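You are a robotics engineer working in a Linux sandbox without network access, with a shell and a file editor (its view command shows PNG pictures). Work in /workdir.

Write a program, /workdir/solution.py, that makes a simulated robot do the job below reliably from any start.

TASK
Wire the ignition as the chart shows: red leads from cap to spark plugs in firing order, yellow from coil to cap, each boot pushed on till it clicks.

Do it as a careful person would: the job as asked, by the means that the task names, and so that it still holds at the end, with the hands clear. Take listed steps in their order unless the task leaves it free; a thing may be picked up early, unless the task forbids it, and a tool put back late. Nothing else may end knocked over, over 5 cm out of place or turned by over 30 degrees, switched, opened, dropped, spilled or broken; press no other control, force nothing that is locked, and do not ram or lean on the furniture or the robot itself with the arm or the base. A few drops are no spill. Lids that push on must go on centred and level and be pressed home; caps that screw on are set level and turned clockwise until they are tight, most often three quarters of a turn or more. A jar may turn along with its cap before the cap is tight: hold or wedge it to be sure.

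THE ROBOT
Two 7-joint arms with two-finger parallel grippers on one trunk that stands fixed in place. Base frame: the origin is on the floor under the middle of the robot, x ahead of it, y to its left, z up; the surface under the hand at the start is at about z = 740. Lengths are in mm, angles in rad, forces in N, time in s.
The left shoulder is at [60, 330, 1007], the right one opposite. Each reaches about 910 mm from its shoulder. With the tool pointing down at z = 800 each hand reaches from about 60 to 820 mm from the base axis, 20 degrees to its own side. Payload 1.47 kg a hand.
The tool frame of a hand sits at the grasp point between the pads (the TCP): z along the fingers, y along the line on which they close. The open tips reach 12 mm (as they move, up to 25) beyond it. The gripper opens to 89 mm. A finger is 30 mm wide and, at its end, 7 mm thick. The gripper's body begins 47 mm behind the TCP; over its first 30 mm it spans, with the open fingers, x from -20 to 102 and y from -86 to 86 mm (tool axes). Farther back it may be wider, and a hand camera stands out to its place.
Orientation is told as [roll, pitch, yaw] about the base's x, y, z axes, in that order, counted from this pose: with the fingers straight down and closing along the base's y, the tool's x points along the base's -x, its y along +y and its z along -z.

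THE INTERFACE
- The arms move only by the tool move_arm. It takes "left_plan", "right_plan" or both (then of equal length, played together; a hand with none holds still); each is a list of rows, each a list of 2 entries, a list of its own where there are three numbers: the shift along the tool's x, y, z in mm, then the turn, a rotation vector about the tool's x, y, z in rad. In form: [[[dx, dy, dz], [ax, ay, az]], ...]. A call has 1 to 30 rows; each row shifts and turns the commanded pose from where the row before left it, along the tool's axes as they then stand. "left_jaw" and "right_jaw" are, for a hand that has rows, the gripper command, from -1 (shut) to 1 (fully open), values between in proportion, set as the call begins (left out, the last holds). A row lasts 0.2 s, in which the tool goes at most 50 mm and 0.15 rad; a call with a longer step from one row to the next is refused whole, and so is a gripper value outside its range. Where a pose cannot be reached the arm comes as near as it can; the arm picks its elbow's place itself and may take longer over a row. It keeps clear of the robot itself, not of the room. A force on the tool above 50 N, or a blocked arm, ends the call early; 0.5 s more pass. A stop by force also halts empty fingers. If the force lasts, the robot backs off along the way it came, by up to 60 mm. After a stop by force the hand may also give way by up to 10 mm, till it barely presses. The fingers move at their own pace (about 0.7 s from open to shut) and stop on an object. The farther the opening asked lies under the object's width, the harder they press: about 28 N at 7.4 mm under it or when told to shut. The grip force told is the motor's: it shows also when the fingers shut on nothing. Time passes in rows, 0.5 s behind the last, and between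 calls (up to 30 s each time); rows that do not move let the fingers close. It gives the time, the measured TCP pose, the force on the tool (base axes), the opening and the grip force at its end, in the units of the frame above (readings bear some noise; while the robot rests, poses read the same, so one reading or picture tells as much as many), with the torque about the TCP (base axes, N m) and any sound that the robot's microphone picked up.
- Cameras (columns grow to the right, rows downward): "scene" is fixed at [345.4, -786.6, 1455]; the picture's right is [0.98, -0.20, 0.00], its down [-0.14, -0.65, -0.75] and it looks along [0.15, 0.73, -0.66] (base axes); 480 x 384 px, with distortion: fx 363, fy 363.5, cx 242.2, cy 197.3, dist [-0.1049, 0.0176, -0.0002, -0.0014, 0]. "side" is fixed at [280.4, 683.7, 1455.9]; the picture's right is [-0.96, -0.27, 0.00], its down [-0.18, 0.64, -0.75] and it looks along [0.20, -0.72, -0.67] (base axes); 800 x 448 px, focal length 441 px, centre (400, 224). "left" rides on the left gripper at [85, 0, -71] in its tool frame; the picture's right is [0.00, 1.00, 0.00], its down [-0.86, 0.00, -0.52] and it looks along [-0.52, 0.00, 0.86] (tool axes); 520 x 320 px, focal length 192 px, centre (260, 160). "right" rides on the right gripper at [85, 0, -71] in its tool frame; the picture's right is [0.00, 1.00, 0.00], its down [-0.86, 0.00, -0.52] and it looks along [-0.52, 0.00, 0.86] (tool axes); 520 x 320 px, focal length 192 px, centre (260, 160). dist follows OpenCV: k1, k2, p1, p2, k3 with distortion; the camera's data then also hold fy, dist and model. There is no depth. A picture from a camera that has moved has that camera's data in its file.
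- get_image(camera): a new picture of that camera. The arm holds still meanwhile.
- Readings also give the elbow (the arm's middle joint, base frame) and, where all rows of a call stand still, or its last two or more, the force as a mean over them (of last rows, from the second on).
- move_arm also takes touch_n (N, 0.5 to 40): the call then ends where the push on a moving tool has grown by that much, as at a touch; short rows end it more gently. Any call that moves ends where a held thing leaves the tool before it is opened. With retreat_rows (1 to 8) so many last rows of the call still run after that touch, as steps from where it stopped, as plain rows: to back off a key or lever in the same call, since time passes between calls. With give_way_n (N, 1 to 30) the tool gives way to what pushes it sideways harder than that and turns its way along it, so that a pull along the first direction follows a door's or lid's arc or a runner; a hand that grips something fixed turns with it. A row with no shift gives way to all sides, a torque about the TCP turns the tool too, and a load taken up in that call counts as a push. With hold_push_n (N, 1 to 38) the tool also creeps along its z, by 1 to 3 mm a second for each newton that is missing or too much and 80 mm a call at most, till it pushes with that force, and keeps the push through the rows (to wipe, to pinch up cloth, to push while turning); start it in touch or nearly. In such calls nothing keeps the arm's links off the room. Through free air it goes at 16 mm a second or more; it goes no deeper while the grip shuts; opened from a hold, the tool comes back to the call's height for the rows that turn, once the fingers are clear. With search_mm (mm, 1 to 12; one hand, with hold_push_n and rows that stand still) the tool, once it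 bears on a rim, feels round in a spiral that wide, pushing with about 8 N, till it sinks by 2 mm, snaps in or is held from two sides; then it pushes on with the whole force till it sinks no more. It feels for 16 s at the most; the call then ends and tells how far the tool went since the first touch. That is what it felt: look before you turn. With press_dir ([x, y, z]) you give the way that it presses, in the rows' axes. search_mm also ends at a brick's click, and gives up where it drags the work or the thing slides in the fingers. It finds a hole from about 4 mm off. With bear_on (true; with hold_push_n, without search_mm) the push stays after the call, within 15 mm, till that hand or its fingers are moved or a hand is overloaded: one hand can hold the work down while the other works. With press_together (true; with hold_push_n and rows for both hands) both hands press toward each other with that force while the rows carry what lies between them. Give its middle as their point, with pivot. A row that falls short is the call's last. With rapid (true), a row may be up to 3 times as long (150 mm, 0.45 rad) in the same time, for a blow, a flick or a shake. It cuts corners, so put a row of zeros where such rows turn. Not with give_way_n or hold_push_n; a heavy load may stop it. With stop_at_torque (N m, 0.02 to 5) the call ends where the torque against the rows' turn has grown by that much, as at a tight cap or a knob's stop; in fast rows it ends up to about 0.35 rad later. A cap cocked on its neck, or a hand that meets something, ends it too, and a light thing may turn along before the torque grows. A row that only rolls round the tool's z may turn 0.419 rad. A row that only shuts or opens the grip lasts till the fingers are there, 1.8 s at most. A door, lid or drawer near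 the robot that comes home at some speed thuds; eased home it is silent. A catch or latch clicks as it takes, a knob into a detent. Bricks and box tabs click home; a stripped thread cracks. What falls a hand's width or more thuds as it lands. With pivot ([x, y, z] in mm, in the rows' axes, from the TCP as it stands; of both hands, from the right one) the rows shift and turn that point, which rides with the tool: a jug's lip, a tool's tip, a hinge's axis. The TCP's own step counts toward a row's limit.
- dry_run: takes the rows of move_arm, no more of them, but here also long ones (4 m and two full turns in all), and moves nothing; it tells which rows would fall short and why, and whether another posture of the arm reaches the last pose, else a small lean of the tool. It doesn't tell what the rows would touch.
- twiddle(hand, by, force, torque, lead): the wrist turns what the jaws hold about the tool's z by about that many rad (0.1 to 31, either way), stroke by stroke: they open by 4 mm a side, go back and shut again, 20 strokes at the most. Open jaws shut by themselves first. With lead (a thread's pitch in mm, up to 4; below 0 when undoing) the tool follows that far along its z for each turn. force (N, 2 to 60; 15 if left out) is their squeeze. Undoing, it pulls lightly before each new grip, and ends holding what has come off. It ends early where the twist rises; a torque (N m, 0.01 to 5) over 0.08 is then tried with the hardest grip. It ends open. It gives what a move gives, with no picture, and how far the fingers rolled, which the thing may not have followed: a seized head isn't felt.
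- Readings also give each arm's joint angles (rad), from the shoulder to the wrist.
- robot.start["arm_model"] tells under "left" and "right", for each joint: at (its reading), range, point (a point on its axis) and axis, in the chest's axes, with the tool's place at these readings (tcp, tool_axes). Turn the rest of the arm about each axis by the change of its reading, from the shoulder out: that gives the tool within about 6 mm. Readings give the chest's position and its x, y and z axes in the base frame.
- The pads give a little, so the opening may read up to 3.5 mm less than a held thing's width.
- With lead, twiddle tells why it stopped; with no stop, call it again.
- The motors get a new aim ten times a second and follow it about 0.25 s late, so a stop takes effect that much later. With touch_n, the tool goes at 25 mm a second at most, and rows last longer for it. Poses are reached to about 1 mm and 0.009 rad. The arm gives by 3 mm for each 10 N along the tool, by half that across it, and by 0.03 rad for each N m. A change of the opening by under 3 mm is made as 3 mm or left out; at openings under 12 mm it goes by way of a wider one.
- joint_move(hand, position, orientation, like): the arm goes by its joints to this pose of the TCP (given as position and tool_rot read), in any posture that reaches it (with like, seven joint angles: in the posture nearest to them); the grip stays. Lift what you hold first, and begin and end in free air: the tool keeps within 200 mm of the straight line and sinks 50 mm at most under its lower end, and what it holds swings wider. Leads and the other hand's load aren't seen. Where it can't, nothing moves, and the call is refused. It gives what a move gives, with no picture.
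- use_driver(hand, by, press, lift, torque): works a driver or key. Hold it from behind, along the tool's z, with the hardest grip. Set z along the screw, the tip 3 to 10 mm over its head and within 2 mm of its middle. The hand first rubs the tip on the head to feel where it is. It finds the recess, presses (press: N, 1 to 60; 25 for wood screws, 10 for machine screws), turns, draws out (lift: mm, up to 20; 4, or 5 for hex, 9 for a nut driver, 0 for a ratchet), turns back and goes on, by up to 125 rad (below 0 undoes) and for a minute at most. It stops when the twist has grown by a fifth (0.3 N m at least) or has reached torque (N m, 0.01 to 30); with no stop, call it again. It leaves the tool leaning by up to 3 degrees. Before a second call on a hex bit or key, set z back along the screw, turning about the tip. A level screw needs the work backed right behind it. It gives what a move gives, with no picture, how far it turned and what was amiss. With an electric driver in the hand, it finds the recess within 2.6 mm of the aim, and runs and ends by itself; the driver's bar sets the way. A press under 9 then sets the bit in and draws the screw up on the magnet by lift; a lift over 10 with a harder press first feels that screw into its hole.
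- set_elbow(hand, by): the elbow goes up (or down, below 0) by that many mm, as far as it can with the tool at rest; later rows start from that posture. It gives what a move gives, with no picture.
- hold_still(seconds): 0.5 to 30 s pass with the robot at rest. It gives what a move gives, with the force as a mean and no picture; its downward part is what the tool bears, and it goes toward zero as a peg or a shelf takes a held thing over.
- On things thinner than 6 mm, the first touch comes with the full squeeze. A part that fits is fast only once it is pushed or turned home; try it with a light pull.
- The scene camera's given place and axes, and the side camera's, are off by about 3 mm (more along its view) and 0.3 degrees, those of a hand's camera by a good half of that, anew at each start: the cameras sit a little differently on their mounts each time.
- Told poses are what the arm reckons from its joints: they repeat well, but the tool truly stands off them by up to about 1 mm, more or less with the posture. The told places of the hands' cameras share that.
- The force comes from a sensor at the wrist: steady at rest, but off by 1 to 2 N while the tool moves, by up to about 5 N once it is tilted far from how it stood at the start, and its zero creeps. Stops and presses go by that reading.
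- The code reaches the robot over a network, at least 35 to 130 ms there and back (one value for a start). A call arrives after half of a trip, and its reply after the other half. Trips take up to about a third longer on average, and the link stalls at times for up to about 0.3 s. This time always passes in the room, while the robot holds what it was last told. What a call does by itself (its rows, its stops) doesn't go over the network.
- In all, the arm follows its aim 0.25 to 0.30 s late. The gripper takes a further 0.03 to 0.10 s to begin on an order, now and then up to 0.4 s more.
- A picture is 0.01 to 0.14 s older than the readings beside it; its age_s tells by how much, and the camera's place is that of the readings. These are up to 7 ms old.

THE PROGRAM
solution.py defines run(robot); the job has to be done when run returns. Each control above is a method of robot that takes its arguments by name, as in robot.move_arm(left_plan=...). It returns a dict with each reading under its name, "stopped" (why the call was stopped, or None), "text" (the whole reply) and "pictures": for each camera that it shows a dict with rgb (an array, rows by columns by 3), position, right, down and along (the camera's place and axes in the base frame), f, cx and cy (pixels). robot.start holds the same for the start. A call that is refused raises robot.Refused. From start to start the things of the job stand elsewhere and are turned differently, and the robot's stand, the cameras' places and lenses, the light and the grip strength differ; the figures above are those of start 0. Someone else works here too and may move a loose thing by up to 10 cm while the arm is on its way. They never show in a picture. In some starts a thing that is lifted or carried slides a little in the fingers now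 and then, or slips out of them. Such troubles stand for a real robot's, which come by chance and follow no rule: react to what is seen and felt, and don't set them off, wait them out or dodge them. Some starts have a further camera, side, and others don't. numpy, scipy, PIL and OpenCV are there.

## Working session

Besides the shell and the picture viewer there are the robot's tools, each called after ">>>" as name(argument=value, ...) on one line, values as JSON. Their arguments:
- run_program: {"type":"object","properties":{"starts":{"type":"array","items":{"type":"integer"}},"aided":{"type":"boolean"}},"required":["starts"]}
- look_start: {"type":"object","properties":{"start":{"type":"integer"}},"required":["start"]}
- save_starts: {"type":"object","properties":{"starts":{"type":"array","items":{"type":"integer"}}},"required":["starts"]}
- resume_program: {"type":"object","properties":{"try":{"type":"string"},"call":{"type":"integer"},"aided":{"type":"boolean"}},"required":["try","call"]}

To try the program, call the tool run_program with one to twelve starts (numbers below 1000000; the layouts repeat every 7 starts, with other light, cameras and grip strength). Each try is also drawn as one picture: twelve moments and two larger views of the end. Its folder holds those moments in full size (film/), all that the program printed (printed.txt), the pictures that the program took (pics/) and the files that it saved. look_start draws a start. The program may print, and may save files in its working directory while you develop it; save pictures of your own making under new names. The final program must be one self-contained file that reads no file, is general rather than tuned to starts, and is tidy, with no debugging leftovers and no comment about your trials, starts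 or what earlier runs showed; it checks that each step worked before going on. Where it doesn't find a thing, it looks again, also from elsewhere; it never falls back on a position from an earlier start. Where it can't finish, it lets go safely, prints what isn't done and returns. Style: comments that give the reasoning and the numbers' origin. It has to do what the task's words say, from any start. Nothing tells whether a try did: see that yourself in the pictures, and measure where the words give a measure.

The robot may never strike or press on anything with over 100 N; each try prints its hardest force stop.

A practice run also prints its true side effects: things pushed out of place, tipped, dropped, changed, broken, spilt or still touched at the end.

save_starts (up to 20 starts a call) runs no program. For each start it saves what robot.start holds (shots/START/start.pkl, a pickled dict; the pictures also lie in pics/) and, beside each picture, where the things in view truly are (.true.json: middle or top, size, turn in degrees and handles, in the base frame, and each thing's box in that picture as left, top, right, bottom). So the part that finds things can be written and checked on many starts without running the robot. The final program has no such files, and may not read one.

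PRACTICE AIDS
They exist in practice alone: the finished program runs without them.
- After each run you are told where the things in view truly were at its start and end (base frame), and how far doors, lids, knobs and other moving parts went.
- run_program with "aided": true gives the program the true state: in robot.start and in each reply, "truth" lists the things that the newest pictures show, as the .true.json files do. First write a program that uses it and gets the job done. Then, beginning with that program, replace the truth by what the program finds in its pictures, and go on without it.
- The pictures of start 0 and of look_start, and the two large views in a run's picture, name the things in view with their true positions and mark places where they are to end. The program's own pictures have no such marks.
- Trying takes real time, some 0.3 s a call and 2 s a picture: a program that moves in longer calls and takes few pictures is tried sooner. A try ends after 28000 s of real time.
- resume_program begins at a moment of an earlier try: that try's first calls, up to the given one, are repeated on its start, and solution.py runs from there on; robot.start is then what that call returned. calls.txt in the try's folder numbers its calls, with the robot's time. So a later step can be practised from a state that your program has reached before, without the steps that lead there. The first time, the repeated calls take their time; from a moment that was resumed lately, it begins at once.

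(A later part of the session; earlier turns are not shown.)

```bash
cd /workdir && cat src/b_panel.py
```

```text
# ---------------------------------------------------------------------------------- the panel

@dataclass(eq=False)
class Socket:
    name: str
    tip: np.ndarray         # the terminal's free end
    boot: str               # the kind of boot that belongs on it
    colour: str
    hand: str               # the hand that does this best
    roll: float = 0.0       # how far to the right of straight above that hand has to come in
    stand_off: float = 70.0     # how far before the tip the boot comes down
    filled: bool = False
    mate: 'Socket' = None   # where the lead's other end belongs


class Panel:
    """The trainer's place. Its own frame has the origin on the table under the tip of the cap's
    middle tower, x along the terminals into the panel, and y to the left. The sizes were measured
    on the trainer; its place, its turn and the turn of the cap come from the pictures."""

    CAP_HEIGHT, TOWER_CIRCLE, TOWER_X, CAP_FACE_X = 85.0, 38.0, 12.0, 37.5
    MIDDLE = np.array([0.0, 0.0, CAP_HEIGHT])
    COIL = np.array([6.0, 130.0, 65.0])
    PLUGS = np.array([[-9.0, -115.0 - 56.0 * k, 64.7] for k in range(4)])   # numbered from the cap
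    BRASS = np.array([2.6, 0.0, 0.8])       # where a brass terminal shows brightest, from its end

    # Boxes (low corner, high corner) round all that is fixed: board, head, plugs, cap, coil.
    SOLIDS = np.array([
        [(88, -336, 0), (105, 188, 150)],
        [(48, -314, 40), (88, -84, 90)],
        *[[tip - (0, 6, 6), tip + (57, 6, 6)] for tip in PLUGS],
        [(36, -56, 30), (88, 56, 140)],
        [(11, -42, 43), (36, 42, 127)],
        [(-1, -7, 78), (36, 7, 92)],
        [(36, 104, 39), (88, 156, 91)],
        [(7, 123, 58), (36, 137, 72)],
    ], float)

    def __init__(self, x, y, yaw, z=TABLE_Z, mark=0.0):
        self.origin = np.array([x, y, z], float)
        self.yaw, self.mark = yaw, mark
        self.axes = np.array([heading(yaw), heading(yaw + 90.0), UP])

    def world(self, local):
        return self.origin + np.asarray(local, float) @ self.axes

    def local(self, points):
        return (points - self.origin) @ self.axes.T

    def towers(self):
        """The outer towers' tips in the panel's frame, clockwise from the marked one."""
        a = np.radians(self.mark - 90.0 * np.arange(4))
        return np.stack([np.full(4, self.TOWER_X), self.TOWER_CIRCLE * np.sin(a),
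                         self.CAP_HEIGHT + self.TOWER_CIRCLE * np.cos(a)], -1)

    def sockets(self):
        """The ten sockets in the order of work: the red leads one by one, then the yellow from the coil.

        The hand comes from above, so the outer towers are filled from the bottom up. To the middle one
        it then passes between the top two, close to the cap, where their cables still run straight."""
        pairs = [[Socket(f'cap tower for plug {number}', self.world(tower), 'short', 'red', 'left'),
                  Socket(f'plug {number}', self.world(self.PLUGS[number - 1]), 'long', 'red', 'right')]
                 for number, tower in zip(FIRING_ORDER, self.towers())]
        pairs.sort(key=lambda pair: pair[0].tip[2])
        # The fingers clear the middle tower when it stands 47 degrees off their way to the lowest one.
        _, left, up = self.MIDDLE - self.local(pairs[0][0].tip)
        slant = np.degrees(np.arctan2(left, up))
        pairs[0][0].roll = np.copysign(47, slant) - slant
        pairs.append([Socket('coil', self.world(self.COIL), 'short', 'yellow', 'left', stand_off=30.0),
                      Socket("cap's middle tower", self.world(self.MIDDLE), 'short', 'yellow', 'right', 55 - (self.mark + 10) % 90, 10.0)])
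        for first, second in pairs:
            first.mate, second.mate = second, first
        return sum(pairs, [])

    def solids(self, sockets):
        """The fixed boxes and those of the seated boots, in the panel's frame."""
        boxes = list(self.SOLIDS)
        for socket in sockets:
            if socket.filled:
                mouth, r = self.local(socket.tip) + [BOOT_DEPTH[socket.boot], 0, 0], BOOT_RADIUS[socket.boot]
                boxes.append([mouth - [BOOT_LENGTH[socket.boot], r, r], mouth + [0, r, r]])
        return np.array(boxes)

    def plug_score(self, view):
        """How well the plugs' white insulators (10 wide, from 11.5 behind the tip) stand out where they should."""
        axis = self.PLUGS[:, None] + np.outer([15, 21, 27, 33], [1, 0, 0])

        def white(points):
            return view.at(view.white, self.world(points))

        off = view.panel_pixel * 1.2 + 1.0      # probes lie this far to each side of an edge
        sides = sum(white(axis + [0, s * (5 - off), 0]) - white(axis + [0, s * (5 + off), 0]) for s in (1, -1))
        ends = white(self.PLUGS + [11.5 + off, 0, 0]) - white(self.PLUGS + [11.5 - off, 0, 0])
        return float(np.sum((sides.mean(1) / 2 + ends / 2) * view.sees(self.world(self.PLUGS))))

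    def body_score(self, view):
        """How well the dark cap (108 wide) and coil (50 wide) stand out along their flanks."""
        flanks = np.array([[x, y + side * half, z] for y, z, half in ((0, self.CAP_HEIGHT, 54), (*self.COIL[1:], 25))
                           for x in (48, 60) for side in (1, -1)], float)
        out = np.outer([4, -4] * 4, [0, 1, 0])
        return float(np.mean(view.at(view.white, self.world(flanks + out)) - view.at(view.white, self.world(flanks - out))))

    def brass_score(self, view, tips):
        spots = self.world(np.asarray(tips) + self.BRASS)
        return float(np.sum(view.at(view.brass, spots) * view.sees(spots)))

    def score(self, view, with_towers=False):
        tips = [self.MIDDLE, self.COIL] + list(self.towers() if with_towers else [])
        return self.plug_score(view) + 4 * self.body_score(view) + self.brass_score(view, tips)


def add_panel_maps(view):
    """Maps of what marks the panel: white porcelain, and brass spots about 6 mm wide."""
    red, green, blue = cv2.split(view.rgb)
    view.white = blur(np.minimum(red, blue), 0.7)
    yellow = green - blue + 0.3 * green
    view.panel_pixel = (view.position[2] - TABLE_Z - Panel.CAP_HEIGHT) / view.f     # mm
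    size = 2.5 / view.panel_pixel
    view.brass = 4.0 * (blur(yellow, 0.7 * size) - blur(yellow, 1.8 * size))


def spot_panel(views):
    """A first guess of the panel from afar, or None. The cap is the largest dark red thing."""
    for view in views:
        add_panel_maps(view)
    guesses = []
    for view in views:
        red, green, _ = cv2.split(blur(view.rgb, 1.0))
        capish = blur(((red > 1.35 * green) & (red < 1.0)).astype(np.float32), 10.0)
        ray = view.ray(*cv2.minMaxLoc(capish)[3])
        cap = view.position + ray * (TABLE_Z + Panel.CAP_HEIGHT - view.position[2]) / ray[2]
        guesses += [Panel(*(cap + dx * heading(yaw) + dy * heading(yaw + 90))[:2], yaw)
                    for yaw, dx, dy in grid(np.arange(-30, 31, 2), np.arange(-60, -35, 6), np.arange(-24, 25, 4))]
    scores = [sum(panel.score(view) for view in views) for panel in guesses]
    # Each plug and brass tip in its place adds about a half to a view's score.
    return guesses[np.argmax(scores)] if max(scores) > 2.0 * len(views) else None


def fit_panel(guess, views):
    """The panel that best explains close pictures of it, or None if it does not show in them."""
    for view in views:
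        add_panel_maps(view)

    def cost(p, with_towers=False):
        return -sum(Panel(*p).score(view, with_towers) for view in views)

    def descend(p, with_towers):
        simplex = np.vstack([p, p + np.diag([2, 2, 1, 2, 4][:len(p)])])
        return minimize(cost, p, (with_towers,), 'Nelder-Mead', options={'initial_simplex': simplex, 'xatol': 0.03})

    starts = grid(guess.origin[0] + np.arange(-12, 13, 4), guess.origin[1] + np.arange(-6, 7, 3),
                  guess.yaw + np.arange(-4.5, 5, 1.5), [TABLE_Z])
    place = min((descend(p, False) for p in sorted(starts, key=cost)[:4]), key=lambda fit: fit.fun).x
    # The towers repeat every quarter turn; which one bears the mark is settled afterwards.
    turned = min((np.append(place, turn) for turn in range(0, 90, 3)), key=lambda p: cost(p, True))
    descent = descend(turned, True).x
    panel = Panel(*descent)

    # The mark is a white ring of 11 mm radius on the cap's face, round the foot of one tower.
    a = np.radians(np.arange(0, 360, 10))
    ring = np.stack([np.full(len(a), Panel.CAP_FACE_X - Panel.TOWER_X), 11 * np.sin(a), 11 * np.cos(a)], -1)
    rings = panel.world(panel.towers()[:, None] + ring)
    whiteness = sum(np.median(view.at(view.white, rings), axis=1) for view in views)
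    panel.mark -= 90.0 * np.argmax(whiteness)
    clear_mark = whiteness.max() > 1.4 * np.sort(whiteness)[-2]
    return panel if clear_mark and -cost(descent, True) > 4.0 * len(views) else None
```

```bash
cd /workdir && cat src/c_leads.py
```

```text
# ---------------------------------------------------------------------------------- the leads

@dataclass(eq=False)
class Boot:
    kind: str
    middle: np.ndarray      # of its axis
    yaw: float              # the way its mouth points
    fit: float              # how well its outline shows, about 0.5 when it lies in the open
    cable: dict             # how much of each colour comes out of its cone, 0 to 1

    @property
    def mouth(self):
        return self.middle + heading(self.yaw) * BOOT_LENGTH[self.kind] / 2

    @property
    def rear(self):
        return 2 * self.middle - self.mouth

    def covers(self, points, margin=2.0):
        offset = points - self.middle
        return ((abs(offset @ heading(self.yaw)) < BOOT_LENGTH[self.kind] / 2 + margin)
                & (abs(offset @ heading(self.yaw + 90)) < BOOT_RADIUS[self.kind] + margin))


@dataclass(eq=False)
class Lead:
    colour: str
    boots: list             # two, or one where the other is hidden or seated
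    path: np.ndarray        # points along the cable, from the first boot on
    cost: float             # how poorly the pictures bear it out
    anchor: Socket = None   # where its other boot is seated


def find_table(views):
    """The table's front, right and left edge: where its colour ends, going out from the middle."""
    xs, ys = np.arange(200, 540, 2.0), np.arange(-800, 800, 2.0)
    points = grid(xs, ys, [TABLE_Z]).reshape(len(xs), len(ys), 3)
    plain = np.zeros(points.shape[:2], bool)
    for view in views:
        red, green, blue = np.moveaxis(view.at(view.rgb, points), -1, 0)
        plain |= view.sees(points) & (green > 0.6) & (abs(red - green) < 0.15 * green) & (abs(blue - green) < 0.15 * green)

    def reach(share, start, way):
        while 0 <= start + 8 * way < len(share) and share[start + way:start + 8 * way:way].max() > 0.3:
            start += way
        return start

    front = reach(plain[:, abs(ys) < 500].mean(1), len(xs) - 1, -1)
    across = plain[front:].mean(0)
    # The sides have a wooden trim, which is kept out.
    return xs[front], ys[reach(across, len(ys) // 2, -1)] + 24, ys[reach(across, len(ys) // 2, 1)] - 24


class Scene:
    """What one or two pictures show of the table, with the panel and its seated boots masked out."""

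    STEP = 8.0              # of a cable's trace

    def __init__(self, views, panel, sockets, table):
        self.views, self.table = views, table
        self.far = panel.world([Panel.SOLIDS[0, 0, 0], 0, 0])[0] + 120.0
        corners = np.array(list(itertools.product((0, 1), repeat=3)))
        for view in views:
            red, green, blue = cv2.split(blur(view.rgb, 0.5))
            rows, columns = np.indices(red.shape)
            seen = view.shows(columns, rows).astype(np.float32)
            for low, high in panel.solids(sockets):
                points = panel.world(low + corners * (high - low))
                if np.all((points - view.position) @ view.axes[2] > 10):
                    outline = cv2.convexHull(np.stack(view.project(points), -1).astype(np.float32))
                    cv2.fillConvexPoly(seen, np.round(outline).astype(np.int32), 0.0)
            # Colour ratios hold in shadow too. They are 0.5 on a cable; blur thins them to 0.26.
            reddish = (red - green - 0.35 * np.maximum(green - blue, 0)) / (red + green + 0.1)
            yellowish = (green - blue) / (green + blue + 0.1)
            view.maps = cv2.merge([np.clip(reddish / 0.26, 0, 1), np.clip(yellowish / 0.26, 0, 1),
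                                   np.minimum(red, 0.9), seen])

    def on_table(self, points):
        front, right, left = self.table
        return (points[..., 0] > front - 2) & (points[..., 1] > right) & (points[..., 1] < left)

    def sample(self, points):
        """How red, yellow and dark the points are (0 to 1), and whether any picture shows them."""
        values = np.array([view.at(view.maps, points) for view in self.views])
        weights = (values[..., 3] > 0.99) * self.on_table(points)
        seen = weights.any(0)
        mean = (values * weights[..., None]).sum(0) / np.maximum(weights.sum(0), 1)[..., None]
        # Rubber has 0.3 of the table's brightness, the deepest shadow under the panel 0.55.
        dark = np.clip((0.68 - mean[..., 2]) / 0.3, 0, 1) * seen
        return {'red': mean[..., 0], 'yellow': mean[..., 1], 'dark': dark, 'seen': seen}

    def outline_fit(self, kind, middles, yaws):
        """For many poses of a boot: the mean step in brightness across its outline."""
        half, r = BOOT_LENGTH[kind] / 2, BOOT_RADIUS[kind]
        flank = np.linspace(CONE + 1 - half, half - 3, 6)
        # Along, across, share of the round end's bulge in a slanted view, normal (2), weight.
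        marks = np.array([(s, side * r, 0, 0, side, 0.5 / 12) for s in flank for side in (1, -1)]
                         + [(half, t * r, np.sqrt(1 - t * t), 1, 0, 0.25 / 3) for t in (-0.6, 0, 0.6)]
                         + [(CONE / 2 - half, side * 7, -0.5, -0.5, side * 0.87, 0.06) for side in (1, -1)]
                         + [(-half, 0, -0.4, -1, 0, 0.13)])
        axis = heading(yaws)[:, None]
        total, count = 0.0, 0.0
        for view in self.views:
            sight = (middles - view.position)[:, None]
            off = 1.3 * np.linalg.norm(sight, axis=-1, keepdims=True) / view.f + 0.5
            slant = np.abs(np.sum(axis * unit(sight), -1, keepdims=True))
            across = unit(np.cross(sight, axis))
            along = marks[:, :1] + marks[:, 2:3] * r * slant / np.sqrt(1.01 - slant ** 2)
            edge = middles[:, None] + along * axis + marks[:, 1:2] * across
            normal = marks[:, 3:4] * axis + marks[:, 4:5] * across
            inner, outer = view.at(view.maps, edge - off * normal), view.at(view.maps, edge + off * normal)
            step = outer[..., 2] - inner[..., 2] - np.maximum(inner[..., 2] - 0.55, 0)
            # Near things count for more; a hidden part of the outline counts as a faint one.
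            weight = (np.minimum(inner[..., 3], outer[..., 3]) > 0.99) / off[..., 0] ** 2
            total, count = total + weight * step, count + weight
        return ((total + 1e-4 * 0.15) / (count + 1e-4)) @ marks[:, 5]

    def fit_boot(self, kind, middle, yaw, reach=14.0):
        """The boot that fits best near this pose, by searches on ever finer grids."""
        middle = np.array([middle[0], middle[1], TABLE_Z + BOOT_RADIUS[kind]])
        for along, across, turn in ((reach, 6.0, 12.0), (3.0, 2.0, 4.5), (1.0, 0.7, 1.5)):
            steps = grid(np.linspace(-along, along, 11), np.linspace(-across, across, 5), np.linspace(-turn, turn, 5))
            middles = middle + steps[:, :1] * heading(yaw) + steps[:, 1:2] * heading(yaw + 90)
            fits = self.outline_fit(kind, middles, yaw + steps[:, 2])
            best = np.argmax(fits)
            middle, yaw = middles[best], wrap(yaw + steps[best, 2])
        stub = middle - heading(yaw + np.array([-5.0, 0, 5]))[:, None] * (BOOT_LENGTH[kind] / 2 + np.array([[6], [10], [14]]))
        shown = self.sample(stub - 2 * UP)
        cable = {colour: float(np.where(shown['seen'], shown[colour], 0.3).mean(1).max()) for colour in CABLE_LENGTH}
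        return Boot(kind, middle, float(yaw), float(fits[best]), cable)

    def boot_candidates(self):
        """For each dark patch of a boot's size, its fits as either kind and either way round."""
        xs, ys = np.arange(self.table[0] - 10, self.far, 2.0), np.arange(self.table[1], self.table[2], 2.0)
        dark = self.sample(grid(xs, ys, [TABLE_Z + 9.0]))['dark'].reshape(len(xs), len(ys)).astype(np.float32)
        offsets = grid(np.arange(-26, 27, 2.0), np.arange(-26, 27, 2.0), [0.0]).reshape(27, 27, 3)
        yaws, responses = np.arange(0, 180, 10.0), []
        for yaw in yaws:
            along, across = abs(offsets @ heading(yaw)), abs(offsets @ heading(yaw + 90))
            core, flanks = (along < 18) & (across < 7), (along < 18) & (across > 11) & (across < 17)
            responses.append(cv2.filter2D(dark, -1, (core / core.sum() - 0.6 * flanks / flanks.sum()).astype(np.float32)))
        strength = np.max(responses, axis=0)
        found = []
        while strength.max() > 0.3 and len(found) < 20:
            i, j = np.unravel_index(np.argmax(strength), strength.shape)
            yaw = yaws[np.argmax([response[i, j] for response in responses])]
            fits = [self.fit_boot(kind, (xs[i], ys[j]), yaw + turn) for kind in BOOT_LENGTH for turn in (0, 180)]
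            best = max(fits, key=lambda boot: boot.fit)
            cv2.circle(strength, (int(j), int(i)), 4, 0.0, -1)
            ends = [(int((p[1] - ys[0]) / 2), int((p[0] - xs[0]) / 2)) for p in (best.rear, best.mouth)]
            cv2.line(strength, *ends, 0.0, 11)
            found.append(sorted(fits, key=lambda boot: -boot.fit))
        distinct = []
        for fits in sorted(found, key=lambda fits: -fits[0].fit):
            if fits[0].fit > 0.2 and not any(other[0].covers(fits[0].middle) for other in distinct):
                distinct.append(fits)
        return distinct

    def trace(self, boot, colour):
        """Beam search along the cable. Gives, step by step, the places, yaws, costs and parents."""
        turns = np.array([-24.0, -14, -7, -2.5, 0, 2.5, 7, 14, 24])
        other = 'yellow' if colour == 'red' else 'red'
        start = grid([-2.0, 0, 2], [-10.0, 0, 10])
        place = boot.rear + start[:, :1] * heading(boot.yaw + 90)
        place[:, 2] = TABLE_Z + 5.0
        beams = [(place, boot.yaw + 180 + start[:, 1], np.zeros(len(start)), None)]
        for _ in range(int(CABLE_LENGTH[colour] / self.STEP) + 6):
            place, yaw, cost, _ = beams[-1]
            parent = np.repeat(np.arange(len(yaw)), len(turns))
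            turn = np.tile(turns, len(yaw))
            yaw = yaw[parent] + turn
            place = place[parent] + self.STEP * heading(yaw)
            shown = self.sample(place)
            # Where something may lie over the cable, its absence costs less.
            covered = np.where(shown['seen'], np.maximum(shown[other], shown['dark']), 1.0)
            cost = cost[parent] + (1 - shown[colour]) * (1.5 - 1.15 * covered) + (turn / 22.0) ** 2
            order = np.argsort(cost)
            cells = np.round(np.column_stack([place[order, :2] / 2.5, yaw[order] / 7.0])).astype(np.int64)
            _, first = np.unique(cells @ [1 << 40, 1 << 20, 1], return_index=True)
            keep = order[np.sort(first)[:300]]
            beams.append((place[keep], yaw[keep], cost[keep], parent[keep]))
        return beams

    @staticmethod
    def path_of(beams, step, index):
        path = []
        for place, _, _, parent in beams[step::-1]:
            path.append(place[index])
            index = None if parent is None else parent[index]
        return np.array(path[::-1])

    def join(self, beams, boot, colour):
        """The cost and path of the best trace that runs into this boot's cone at the cable's length."""
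        best = (np.inf, 0, 0)
        for step in range(len(beams) - 14, len(beams)):
            place, yaw, cost, _ = beams[step]
            left = boot.rear - place
            along, across = left @ heading(boot.yaw), left @ heading(boot.yaw + 90)
            length = step * self.STEP + along
            total = (cost + (across / 4) ** 2 + (wrap(yaw - boot.yaw) / 25) ** 2 + (along / 10) ** 2
                     + ((length - CABLE_LENGTH[colour]) / 12) ** 2)
            best = min(best, (total.min(), step, np.argmin(total)))
        return best[0], self.path_of(beams, *best[1:])

    def find_leads(self, loose, former=()):
        """Pairs the boots into at most loose[colour] whole leads; other boots come with a tail only.

        Crossings are settled by the cable's stiffness and known length, and by the pairs that the
        former survey found."""
        patches = self.boot_candidates()
        ends = []                                           # (patch, boot, colour, doubt, beams)
        for k, fits in enumerate(patches):
            for boot, colour in itertools.product(fits, CABLE_LENGTH):
                doubt = 30 * (fits[0].fit - boot.fit) + 30 * max(0.35 - boot.fit, 0) + 4 * (1 - boot.cable[colour])
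                if boot.cable[colour] > 0.25 and doubt < 8 and (colour == 'red' or boot.kind == 'short'):
                    ends.append((k, boot, colour, doubt, self.trace(boot, colour)))

        pairs = []
        for (k, a, colour, doubt_a, beams), (n, b, colour_b, doubt_b, _) in itertools.permutations(ends, 2):
            if k != n and colour == colour_b and (colour == 'yellow' or a.kind != b.kind):
                cost, path = self.join(beams, b, colour)
                known = any(len(lead.boots) == 2 and all(min(np.linalg.norm(boot.middle - old.middle) for old in lead.boots) < 20
                                                         for boot in (a, b)) for lead in former)
                cost += doubt_a + doubt_b - 8 * known
                if cost < 35:
                    pairs.append(({k, n}, Lead(colour, [a, b], path, cost)))
        pairs = sorted(pairs, key=lambda pair: pair[1].cost)[:40]

        def best_set(first, used, counts):
            best = (0.0, [])
            for i, (pair, lead) in enumerate(pairs[first:], first):
                if counts[lead.colour] > 0 and not pair & used:
                    cost, rest = best_set(i + 1, used | pair, {**counts, lead.colour: counts[lead.colour] - 1})
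                    best = min(best, (cost + lead.cost - 35, [i] + rest))
            return best

        chosen = best_set(0, set(), loose)[1]
        leads, used = [pairs[i][1] for i in chosen], set().union(*(pairs[i][0] for i in chosen))
        for k, boot, colour, doubt, beams in sorted(ends, key=lambda end: end[3]):
            step = int(CABLE_LENGTH[colour] / self.STEP)
            if k not in used and doubt < 4 and boot.cable[colour] > 0.5:
                used.add(k)
                leads.append(Lead(colour, [boot], self.path_of(beams, step, 0), doubt + beams[step][2][0]))
        return leads
```

```bash
cd /workdir && cat src/d_hands.py
```

```text
# ---------------------------------------------------------------------------------- the hands

# A pose is (x, y, z, yaw, lean, roll) of the TCP. At lean 0 the fingers point down; a lean swings
# them forward, toward the yaw, with the camera on top. A roll then tips the hand to its right.
SIDE = {'left': 1.0, 'right': -1.0}
FLIP = np.diag([1.0, -1, -1])                   # the tool's axes at yaw, lean and roll 0
TOLD_ZERO = np.diag([-1.0, 1, -1])              # and at the robot's own zero
OPEN = 30.0                 # 5 mm to spare on each side of a boot, yet slim between its neighbours
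OPEN_FOR_CABLE = 18.0
FULL_GAP = 88.8
TIP_Z, TIP_HALF = 24.5, 15.0                    # end and half width of a nearly shut finger

# Boxes round the hand at that opening, in the tool's frame: pads, fingers, knuckles (two), body,
# camera, the box under the body, wrist.
HAND_BOXES = np.array([
    [(-15, -22, 10), (15, 22, 25)], [(-17, -29, -22), (17, 29, 10)], [(-20, -48, -34), (20, 48, -22)],
    [(-22, -62, -47), (22, 62, -34)], [(-38, -62, -170), (38, 62, -47)], [(30, -22, -135), (108, 22, -65)],
    [(-60, -25, -125), (-35, 25, -90)], [(-48, -48, -320), (48, 48, -170)]], float)


def make_pose(position, yaw, lean, roll=0.0):
    return np.array([*position, yaw, lean, roll], float)


def moved(pose, shift, turn=0.0):
    return pose + make_pose(shift, turn, 0)


def tool_axes(pose):
    return Rotation.from_euler('ZXY', [pose[3], pose[5], -pose[4]], degrees=True).as_matrix() @ FLIP


def between(poses, step, turn):
    """Poses along the straight legs through these, the first left out, in steps no larger than given.
    Each entry may also hold a pose for each hand; the two then keep in step."""
    result = []
    for a, b in zip(poses, poses[1:]):
        count = np.linalg.norm(np.reshape(b - a, (-1, 2, 3)), axis=2) / [step, turn]
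        result += list(np.linspace(a, b, int(np.ceil(max(count.max(), 1))) + 1)[1:])
    return result


def looking_at(spot, yaw, height, lean):
    """The pose that has the camera this high over the table and the spot 50 rows over its middle."""
    ahead = height * np.tan(np.radians(lean - 31.0 + 14.5))    # the camera looks 31 degrees under the fingers
    pose = make_pose((*(spot - ahead * heading(yaw))[:2], TABLE_Z + height), yaw, lean)
    return moved(pose, -tool_axes(pose) @ [85.0, 0, -71.0])


class Arm:
    """Foresees how an arm follows a route. The robot takes each row with the least joint motion, so
    the posture at the outset decides whether a joint runs into its limit or the wrist flips over."""

    # Postures for a hand over the table at yaw 0, with the elbow swung from far in to far out.
    POSTURES = np.linspace([-0.1, -0.9, 0.5, 2.4, 0.3, 1.2, 0.2], [2.2, -1.3, -0.6, 2.3, -1.1, 2.0, 1.5], 8)

    def __init__(self, start, hand):
        model, chest, origin = start['arm_model'][hand], np.array(start['chest axes']), start['chest position']
        self.zero, self.limits = np.array(model['at']), np.transpose(model['range'])
        self.points, self.axes = model['point'] @ chest + origin, unit(model['axis'] @ chest)
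        self.tcp, self.tool = model['tcp'] @ chest + origin, (model['tool_axes'] @ chest).T

    def toward(self, joints, pose):
        """One Newton step for each of these postures. Also gives how far each was off, and its elbow."""
        turn, shift, points, axes = np.eye(3)[None], np.zeros((len(joints), 3)), [], []
        for point, axis, angle in zip(self.points, self.axes, (joints - self.zero).T):
            points.append(turn @ point + shift)
            axes.append(np.broadcast_to(turn @ axis, shift.shape))
            turn = turn @ Rotation.from_rotvec(np.outer(angle, axis)).as_matrix()
            shift = points[-1] - turn @ point
        tcp, points, axes = turn @ self.tcp + shift, np.stack(points, 1), np.stack(axes, 1)
        twist = Rotation.from_matrix(tool_axes(pose) @ np.swapaxes(turn @ self.tool, 1, 2)).as_rotvec()
        error = np.hstack([(pose[:3] - tcp) / 1000, twist])[..., None]
        rates = np.concatenate([np.cross(axes, tcp[:, None] - points) / 1000, axes], 2)
        change = rates @ np.linalg.solve(np.swapaxes(rates, 1, 2) @ rates + 1e-5 * np.eye(6), error)
        return np.clip(joints + change[..., 0], *self.limits), np.linalg.norm(error[:, :3, 0], axis=1) * 1000, points[:, 3]

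    def postures(self, pose):
        joints = self.POSTURES
        for _ in range(8):
            joints = self.toward(joints, pose)[0]
        return joints

    def margins(self, joints, poses):
        """For each posture at the first pose, the least room (rad) that is left on the way through the
        others: to a limit, to a straight elbow, and for the elbow to the trunk and the table. A straight
        wrist counts as little room, since it makes the outcome unsure."""
        least = np.full(len(joints), 0.35)      # more room than this is no better
        for pose in between(poses, 40.0, 7.5):
            joints, miss, elbow = self.toward(self.toward(joints, pose)[0], pose)
            least = np.min([least, *(joints - self.limits[0]).T, *(self.limits[1] - joints).T, joints[:, 3] - 0.6, 0.1 + abs(joints[:, 5]) / 3,
                            (np.hypot(*elbow.T[:2]) - 200) / 200, (elbow[:, 2] - TABLE_Z - 180) / 200, (20 - miss) / 20], axis=0)
            if least.max() <= 0:
                break
        return least


class Hands:
    """Moves the two hands through poses and keeps the newest readings."""

    def __init__(self, robot):
        self.robot, self.reply = robot, robot.start
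        self.arms = {hand: Arm(robot.start, hand) for hand in SIDE}
        self.side_shift = {hand: 0.0 for hand in SIDE}
        # The wrists start half a turn from yaw 0, each wound its own way.
        self.yaw = {'left': -170.0, 'right': 170.0}
        self.heard = []

    def pose(self, hand):
        axes = Rotation.from_euler('xyz', self.reply[hand + '_tool_rot']).as_matrix() @ TOLD_ZERO
        yaw, roll, pitch = Rotation.from_matrix(axes @ FLIP).as_euler('ZXY', degrees=True)
        return make_pose(self.reply[hand + '_position'], self.yaw[hand] + wrap(yaw - self.yaw[hand]), -pitch, roll)

    def gap(self, hand):
        return self.reply[hand + '_finger_gap']

    def rows(self, hand, poses):
        poses = [self.pose(hand), *poses]
        return [[((b[:3] - a[:3]) @ tool_axes(a)).tolist(), Rotation.from_matrix(tool_axes(a).T @ tool_axes(b)).as_rotvec().tolist()]
                for a, b in zip(poses, poses[1:])]

    def call(self, control, **arguments):
        """One call that moves; tells whether it ran to its end."""
        self.reply = control(**arguments)
        if self.reply.get('heard'):
            self.heard.append(str(self.reply['heard']))
        for hand in SIDE:
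            self.yaw[hand] = self.pose(hand)[3]
        return not self.reply['stopped']

    def move_both(self, routes, gap=None, step=45.0, **options):
        """Each hand named goes through its poses, leg by leg together. Tells whether all arrived."""
        legs = max(map(len, routes.values()))
        stations = [[self.pose(hand), *route] + [route[-1]] * (legs - len(route)) for hand, route in routes.items()]
        path = np.array(between(np.swapaxes(stations, 0, 1), step, 7.5))    # a row may turn 0.15 rad
        if gap is not None:
            options.update({hand + '_jaw': 2 * gap / FULL_GAP - 1 for hand in routes})
        for first in range(0, len(path), 20):   # under half a turn a call, so the yaw can be followed
            part = dict(zip(routes, np.swapaxes(path[first:first + 20], 0, 1)))
            if not self.play(part, options):
                # An arm that merely lags, or was strained as it began, gets a second call to catch up.
                rest = between([np.array([self.pose(hand) for hand in part]), path[first:first + 20][-1]], step, 7.5)
                if self.reply['stopped'] or 'touch_n' in options or len(rest) > 3 or not self.play(dict(zip(part, np.swapaxes(rest, 0, 1))), options):
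                    return False
        return True

    def play(self, paths, options):
        """Poses are reached to 1 mm and half a degree; 4 off means that the arm is held up or at a limit."""
        return (self.call(self.robot.move_arm, **{hand + '_plan': self.rows(hand, path) for hand, path in paths.items()}, **options)
                and all(np.abs(self.pose(hand) - path[-1]).max() < 4 for hand, path in paths.items()))

    def move(self, hand, *poses, **options):
        return self.move_both({hand: poses}, **options)

    def shift(self, hand, shift, **options):
        return self.move(hand, moved(self.pose(hand), shift), **options)

    def press(self, hand, shift, force):
        """Pushes that way, with this force at most, and eases off again."""
        goal = moved(self.pose(hand), shift)
        self.move(hand, goal, step=4.0, touch_n=force)
        if not self.reply['stopped']:           # the arm has given way, and would lunge on once it lets go
            self.shift(hand, (self.pose(hand) - goal)[:3], touch_n=40)

    def set_gap(self, hand, gap):
        self.call(self.robot.move_arm, **{hand + '_plan': [[[0, 0, 0], [0, 0, 0]]], hand + '_jaw': 2 * gap / FULL_GAP - 1})

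    def posture_for(self, hand, route):
        """The joint angles, at the present pose, from which this route is best followed; None if it cannot be."""
        arm, pose = self.arms[hand], self.pose(hand)
        postures = np.vstack([self.reply[hand + '_joint angles'], arm.postures(pose)])
        margins = arm.margins(postures, [pose, *route])
        # A change of posture has to be worth its while.
        best = np.argmax(np.where(margins > 0.08, margins - 0.12 * np.abs(postures - postures[0]).max(1).clip(0, 1.2), -1))
        return postures[best] if margins[best] > 0.08 else None

    def take_posture(self, hand, joints):
        """Swings the elbow round; the hand has to be high over the table."""
        if joints is not None and np.abs(joints - self.reply[hand + '_joint angles']).max() > 0.1:
            with suppress(self.robot.Refused):
                self.call(self.robot.joint_move, hand=hand, position=list(self.reply[hand + '_position']),
                          orientation=list(self.reply[hand + '_tool_rot']), like=joints.tolist())

    def picture(self, hand):
        return self.robot.get_image(camera=hand)['pictures'][hand]

    def view(self, hand):
        return View(self.picture(hand), self.side_shift[hand])
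```

```bash
cd /workdir && cat src/e_plan.py
```

```text
# ---------------------------------------------------------------------------------- planning

@dataclass(eq=False)
class Grip:
    spot: np.ndarray        # the point of the lead that comes between the pads
    yaw: float
    lean: float
    boot: Boot = None       # None for a grip on the cable
    slanted: bool = False   # come in along the fingers, not from straight above

    @cached_property
    def pose(self):
        """The fingers' lowest corner (at lean 0, their end) stands at the spot, just off the table.
        On the thin cable it has to be right on the table to get under its middle."""
        a = np.radians(self.lean)
        ahead = TIP_Z * np.sin(a) - TIP_HALF * np.cos(a) * (self.lean > 0)
        height = TIP_Z * np.cos(a) + TIP_HALF * np.sin(a) + (1.5 if self.boot else 0.0)
        return make_pose((*(self.spot - ahead * heading(self.yaw))[:2], TABLE_Z + height), self.yaw, self.lean)

    def above(self, height):
        way = -tool_axes(self.pose)[:, 2] if self.slanted else UP
        return moved(self.pose, way * height / way[2])

    @property
    def opening(self):
        return OPEN if self.boot else OPEN_FOR_CABLE

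    @property
    def lookout(self):
        return looking_at(self.spot, self.yaw, 270.0, np.clip(self.lean, 10.0, 25.0))

    @property
    def route(self):
        return [self.lookout, self.above(100.0 - 50 * self.slanted), self.pose]

    @property
    def footprint(self):
        """Where the open fingers come within 15 mm of the table, low enough to land on a lead."""
        a, half = np.radians(self.lean), self.opening / 2 + 6
        back, front = (14 * np.tan(a), min(2 * TIP_HALF * np.cos(a), 14 / np.tan(a))) if self.lean else (TIP_HALF, TIP_HALF)
        places = grid(np.linspace(-back - 20 * self.slanted, front, 7), np.linspace(-half, half, 8))
        return self.spot + places[:, :1] * heading(self.yaw) + places[:, 1:] * heading(self.yaw + 90)

    @property
    def mouth(self):
        """The held boot's mouth in the tool's frame. The fingers centre it, and lift it by 0.7 mm as they shut."""
        ahead = (self.boot.mouth - self.pose[:3]) @ heading(self.yaw)
        return (ahead * heading(self.yaw) + (self.boot.middle[2] + 0.7 - self.pose[2]) * UP) @ tool_axes(self.pose)

    def carrying(self, place, yaw, roll=0.0):
        """The pose that has the held boot level, with its mouth at this place."""
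        pose = make_pose(place, yaw, self.lean, roll)
        return moved(pose, -tool_axes(pose) @ self.mouth)


class Hook(Grip):
    """No hold at all: the fingers reach in under the terminals, come down behind a cable and rake it out."""

    @property
    def route(self):
        return [moved(self.pose, height * UP - back * heading(self.yaw)) for back, height in ((80, 120), (80, 12), (0, 12), (0, 0))]


# How a boot is held for pushing on: the lean, and how far behind the mouth the fingers' corner is.
# The pads stay behind the part that takes the terminal, and the lean keeps the camera off the panel.
# With the yellow lead it is less: the two hands then clear each other, and the knuckles the red cables.
WORK_GRIP = {('red', 'short'): (30.0, 38.0), ('red', 'long'): (30.0, 43.0), ('yellow', 'short'): (15.0, 54.0)}


def work_grip(lead, boot):
    lean, behind = WORK_GRIP[lead.colour, boot.kind]
    return Grip(boot.mouth - behind * heading(boot.yaw), boot.yaw, lean, boot)


@dataclass(eq=False)
class Berth:
    """Where a boot is to lie until its turn: its middle, and the way its cable leaves it."""
    name: tuple
    place: np.ndarray
    way: float

    def miss(self, point):
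        """How far a point is off: the way of the cable, and to either side."""
        return (point - self.place) @ heading(self.way), abs((point - self.place) @ heading(self.way + 90))


class Planner:
    """Knows from one survey what is in the way, where the leads should wait, and how to get them there.

    Finished red leads hang in loops between the cap and the last plug. So the loose ones wait side by
    side in lanes that run through under those loops, with a boot showing on either side. From there a
    short boot goes straight to the cap and hardly stirs the rest. The yellow lead waits aslant to the left.
    """

    # In the panel's frame. The last lane leaves room for the hand's 62 mm half width before the terminals.
    LAST_LANE, SHORT_Y, LONG_Y = -90.0, 100.0, -440.0
    YELLOW_WAITING = (-212.0, 465.0, 0.0), (-20.0, 165.0, 0.0)
    YELLOW_READY = (-170.0, 430.0, 0.0), (-212.0, 60.0, 0.0)        # where the right hand reaches its near end
    # For the free boot of a lead that has its other one on the cap: in its reach, behind the lanes in use.
    FREE_END = (-85.0, -405.0, 0.0), 112.0
    BEYOND_COIL = 265.0     # from here on a boot can be gripped however far back it lies

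    def __init__(self, scene, leads, panel, sockets):
        """The leads come in the order of their lanes, from front to back."""
        self.leads, self.panel, self.table = leads, panel, scene.table
        self.solid = panel.world(np.vstack([
            grid(*[np.linspace(a, b, int((b - a) / 12) + 2) for a, b in zip(low, high)]) for low, high in panel.solids(sockets)]))
        # Colour that belongs to no loose lead is the loop of a finished one; rubber may be a missed boot.
        spots = grid(np.arange(self.table[0] + 12, scene.far, 4.0), np.arange(self.table[1], self.table[2], 4.0), [TABLE_Z + 5])
        shown = scene.sample(spots)
        loops = spots[(np.maximum(shown['red'], shown['yellow']) > 0.45) | (shown['dark'] > 0.9)]
        for lead in leads:
            loops = loops[cKDTree(self.body(lead)[:, :2]).query(loops[:, :2])[0] > 10]
        loops = np.vstack([loops, np.full(3, 1e4)])         # a point far off, so that no search is empty
        self.loops = cKDTree(loops[:, :2])
        self.others = {lead: cKDTree(np.vstack([self.body(other) for other in leads if other is not lead] + [loops])[:, :2])
                       for lead in leads}
        self.berths = dict(self.assign_berths(all(socket.filled for socket in sockets if socket.colour == 'red')))

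    @staticmethod
    def body(lead):
        """Points that outline a lead on the table."""
        marks = grid(np.linspace(-0.42, 0.45, 9), [-6.0, 0.0, 6.0])
        return np.vstack([lead.path] + [boot.middle + marks[:, :1] * BOOT_LENGTH[boot.kind] * heading(boot.yaw)
                                        + marks[:, 1:] * heading(boot.yaw + 90) for boot in lead.boots])

    def assign_berths(self, reds_done):
        panel = self.panel
        first = panel.local(np.array([self.table[0] + 42, panel.origin[1], TABLE_Z]))[0]
        lanes = enumerate(np.linspace(first, self.LAST_LANE, 4))
        for lead in self.leads:
            if lead.anchor is not None:
                place, way = self.FREE_END
                yield lead.boots[0], Berth((lead.colour, 'free end'), panel.world(place), panel.yaw + way)
                continue
            if lead.colour == 'red':
                lane, x = next(lanes)
                left, right = panel.world([(x, self.SHORT_Y, 0), (x, self.LONG_Y, 0)])
            else:
                lane, (left, right) = 'yellow', panel.world(self.YELLOW_READY if reds_done else self.YELLOW_WAITING)
            for boot in lead.boots:
                is_left = boot.kind == 'short' if lead.colour == 'red' else boot.middle[1] > lead.path[:, 1].mean()
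                here, there = (left, right) if is_left else (right, left)
                yield boot, Berth((lane, 'left' if is_left else 'right'), here, float(yaw_of(there - here)))

    def hits_panel(self, poses, margin=5.0):
        for pose in between([poses[0]] + list(poses), 20.0, 10.0):
            local = (self.solid[np.linalg.norm(self.solid - pose[:3], axis=1) < 330] - pose[:3]) @ tool_axes(pose)
            if np.any(np.all((local[:, None] > HAND_BOXES[:, 0] - margin) & (local[:, None] < HAND_BOXES[:, 1] + margin), -1)):
                return True
        return False

    def is_free(self, grip, lead):
        room = self.others[lead].query(grip.footprint[:, :2])[0].min()
        return room > CABLE_RADIUS + 2 and grip.spot[0] > self.table[0] + 5 and not self.hits_panel(grip.route)

    def is_behind_lanes(self, point):
        return self.panel.local(point)[0] > self.LAST_LANE + 15

    def lies_well(self, lead, boot):
        """Whether a boot is near its berth, off the table's edge, and could be taken for pushing on."""
        inward, across = self.berths[boot].miss(boot.middle)
        return abs(inward) < 40 and across < 50 and boot.middle[0] > self.table[0] + 28 and self.is_free(work_grip(lead, boot), lead)

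    def chores(self, tries):
        """The boots that should be moved, each with its lead: lane by lane, but those last that have
        had their share of drags. tries counts the drags by the berths' names."""
        found = []
        for rank, lead in enumerate(self.leads):
            for boot in lead.boots:
                berth, well = self.berths[boot], self.lies_well(lead, boot)
                inward, across = berth.miss(boot.middle)
                if not well or inward > 25 or across > 11:
                    # A boot well off its lane goes before the pull on the other end, which might draw it
                    # under the terminals. A short one is in most danger of that.
                    urge = (across > 25) * (1 + (boot.kind == 'short' and lead.colour == 'red' and self.is_behind_lanes(boot.middle)))
                    found.append(((tries[berth.name] // (1 if well else 4), rank, -urge, -inward), lead, boot))
        return [chore[1:] for chore in sorted(found, key=lambda chore: chore[0])]

    def holds(self, lead, boot):
        """Grips to move this boot by: each with its distance from the boot along the lead, and the way
        in which the lead runs on from there."""
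        def on_boot(held):
            for turn in (0, 180):
                yield Grip(held.middle + 4 * heading(held.yaw), wrap(held.yaw + turn), 0.0, held)
            yield Grip(held.middle - 5 * heading(held.yaw), held.yaw, 55.0, held)
            yield Grip(held.middle, wrap(held.yaw + 180), 55.0, held, True)

        for grip in on_boot(boot):
            yield grip, (boot.middle - grip.spot) @ heading(boot.yaw), boot.yaw + 180
        path = lead.path if boot is lead.boots[0] else lead.path[::-1]
        # A lone boot's trace is only sure near that boot.
        for i in range(4, len(path) - 4 if len(lead.boots) == 2 else 20, 2):
            distance, way = BOOT_LENGTH[boot.kind] / 2 + i * Scene.STEP, float(yaw_of(path[i + 2] - path[i - 2]))
            for turn in (0, 180):
                yield Grip(path[i], wrap(way + turn), 0.0), distance, way
            if self.is_behind_lanes(boot.middle) and self.is_behind_lanes(path[i]) and abs(heading(way) @ self.panel.axes[1]) > 0.7:
                # The fingers' slanting underside meets the cable 11 mm from their corner.
                yield Hook(path[i] + 12 * self.panel.axes[0], self.panel.yaw, 58.0), distance, way
        for other in lead.boots:
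            for grip in on_boot(other) if other is not boot else ():
                yield grip, CABLE_LENGTH[lead.colour] + BOOT_LENGTH[boot.kind] / 2 + np.linalg.norm(grip.spot - other.rear), other.yaw

    def drags(self, lead, boot, forced):
        """Ways to bring a boot toward its berth, the best first: (grip, poses).

        A rake is less exact than a grip, so it ranks like one that is 100 mm farther off. Forced moves
        are for a boot that nothing else helps; they may disturb the other leads."""
        for grip, distance, way in sorted(self.holds(lead, boot), key=lambda hold: max(hold[1], 20) + 100 * isinstance(hold[0], Hook)):
            if isinstance(grip, Hook):
                routes, margin = self.rake_routes(grip, lead, forced), 0.0      # a rake feels its way
            else:
                shift, turn = self.shove(grip, boot) if forced else self.lay(grip, distance, way, lead, boot)
                worth_it = max(np.linalg.norm(shift), abs(turn) * (distance < 100)) > 8 + distance / 20
                routes, margin = drag_routes(grip.pose, shift, turn) if worth_it and self.is_free(grip, lead) else [], 5.0
            for route in routes:
                if not self.hits_panel(grip.route + route + [moved(route[-1], 140 * UP)], margin):
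                    yield grip, route
                    break

    def lay(self, grip, distance, way, lead, boot):
        """The shift and turn that take the gripped part to its own place in the lane.

        The cable is stiff and the boots roll, so the lead follows much like a rod. But a long stretch
        that is pushed bows out to either side; the part then only goes sideways."""
        berth = self.berths[boot]
        shift = (berth.place + distance * heading(berth.way) - grip.spot) * [1, 1, 0]
        along = shift @ heading(berth.way)
        if lead.anchor is None and (distance if along < 0 else CABLE_LENGTH[lead.colour] + 50 - distance) > 130:
            shift -= along * heading(berth.way)
        return shift, float(np.clip(wrap(berth.way - way), -100, 100))

    def shove(self, grip, boot):
        """The shift that pushes a boot on along the panel: out from under it, or past a close neighbour."""
        side = np.sign(heading(boot.yaw) @ self.panel.axes[1])
        way_out = self.panel.local(boot.middle)[1] - (self.BEYOND_COIL if side > 0 else self.LONG_Y)
        length = np.clip(-side * way_out, 0, 180 if self.is_behind_lanes(boot.middle) else 55)
        return np.array([min(self.LAST_LANE - self.panel.local(grip.spot)[0], 0), side * length, 0]) @ self.panel.axes, 0.0

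    def rake_routes(self, hook, lead, forced):
        """The stroke out to the last lane, which stops short of other leads unless it is forced."""
        strokes = np.arange(10.0, self.panel.local(hook.spot)[0] - self.LAST_LANE - 8, 4.0)
        room = self.others[lead].query((hook.spot - np.outer(strokes + 12, self.panel.axes[0]))[:, :2])[0]
        strokes = strokes[forced | (np.minimum.accumulate(room) > 22)]
        # The hand's body lies low behind the fingers, where it would press on loops near their boots.
        under_hand = hook.spot + grid(np.arange(-70, 1, 10.0), np.arange(-60, 61, 10.0), [0]) @ self.panel.axes
        if len(strokes) < 4 or self.loops.query(under_hand[:, :2])[0].min() < 8:
            return []
        return [[moved(hook.pose, -strokes[-1] * self.panel.axes[0])]]


def drag_routes(pose, shift, turn):
    """From a grip up over the other boots (19 mm high) and down again: straight, or round the panel's corner."""
    end = moved(pose, shift, turn)
    return [[moved(pose, 6 * UP), moved(pose, corner + 28 * UP, turn / 3), moved(end, 28 * UP), moved(end, 2 * UP)]
            for corner in (shift / 3, shift * ([1, 0, 0] if shift[0] < 0 else [0, 1, 0]))]


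def in_lane_order(leads, former, panel):
    """The leads from front to back. While the same ones are loose they keep their former order, lest
    two be sent to one lane. A boot under the terminals counts 30 mm more: its lead is slow to move."""
    def depth(lead):
        ends = panel.local(lead.path[[0, -1]])
        return ends[:, 0].mean() + 30 * np.sum((ends[:, 0] > Planner.LAST_LANE + 15) & (abs(ends[:, 1] + 70) < 200))

    def change(old, new):
        return 1e3 * (old.colour != new.colour) + sum(
            np.sqrt(min(np.linalg.norm(boot.middle - other.middle) for other in old.boots)) for boot in new.boots)

    if leads and len(leads) == len(former) and {lead.anchor for lead in leads} == {lead.anchor for lead in former}:
        return [leads[k] for k in linear_sum_assignment([[change(old, new) for new in leads] for old in former])[1]]
    return sorted(leads, key=depth)
```

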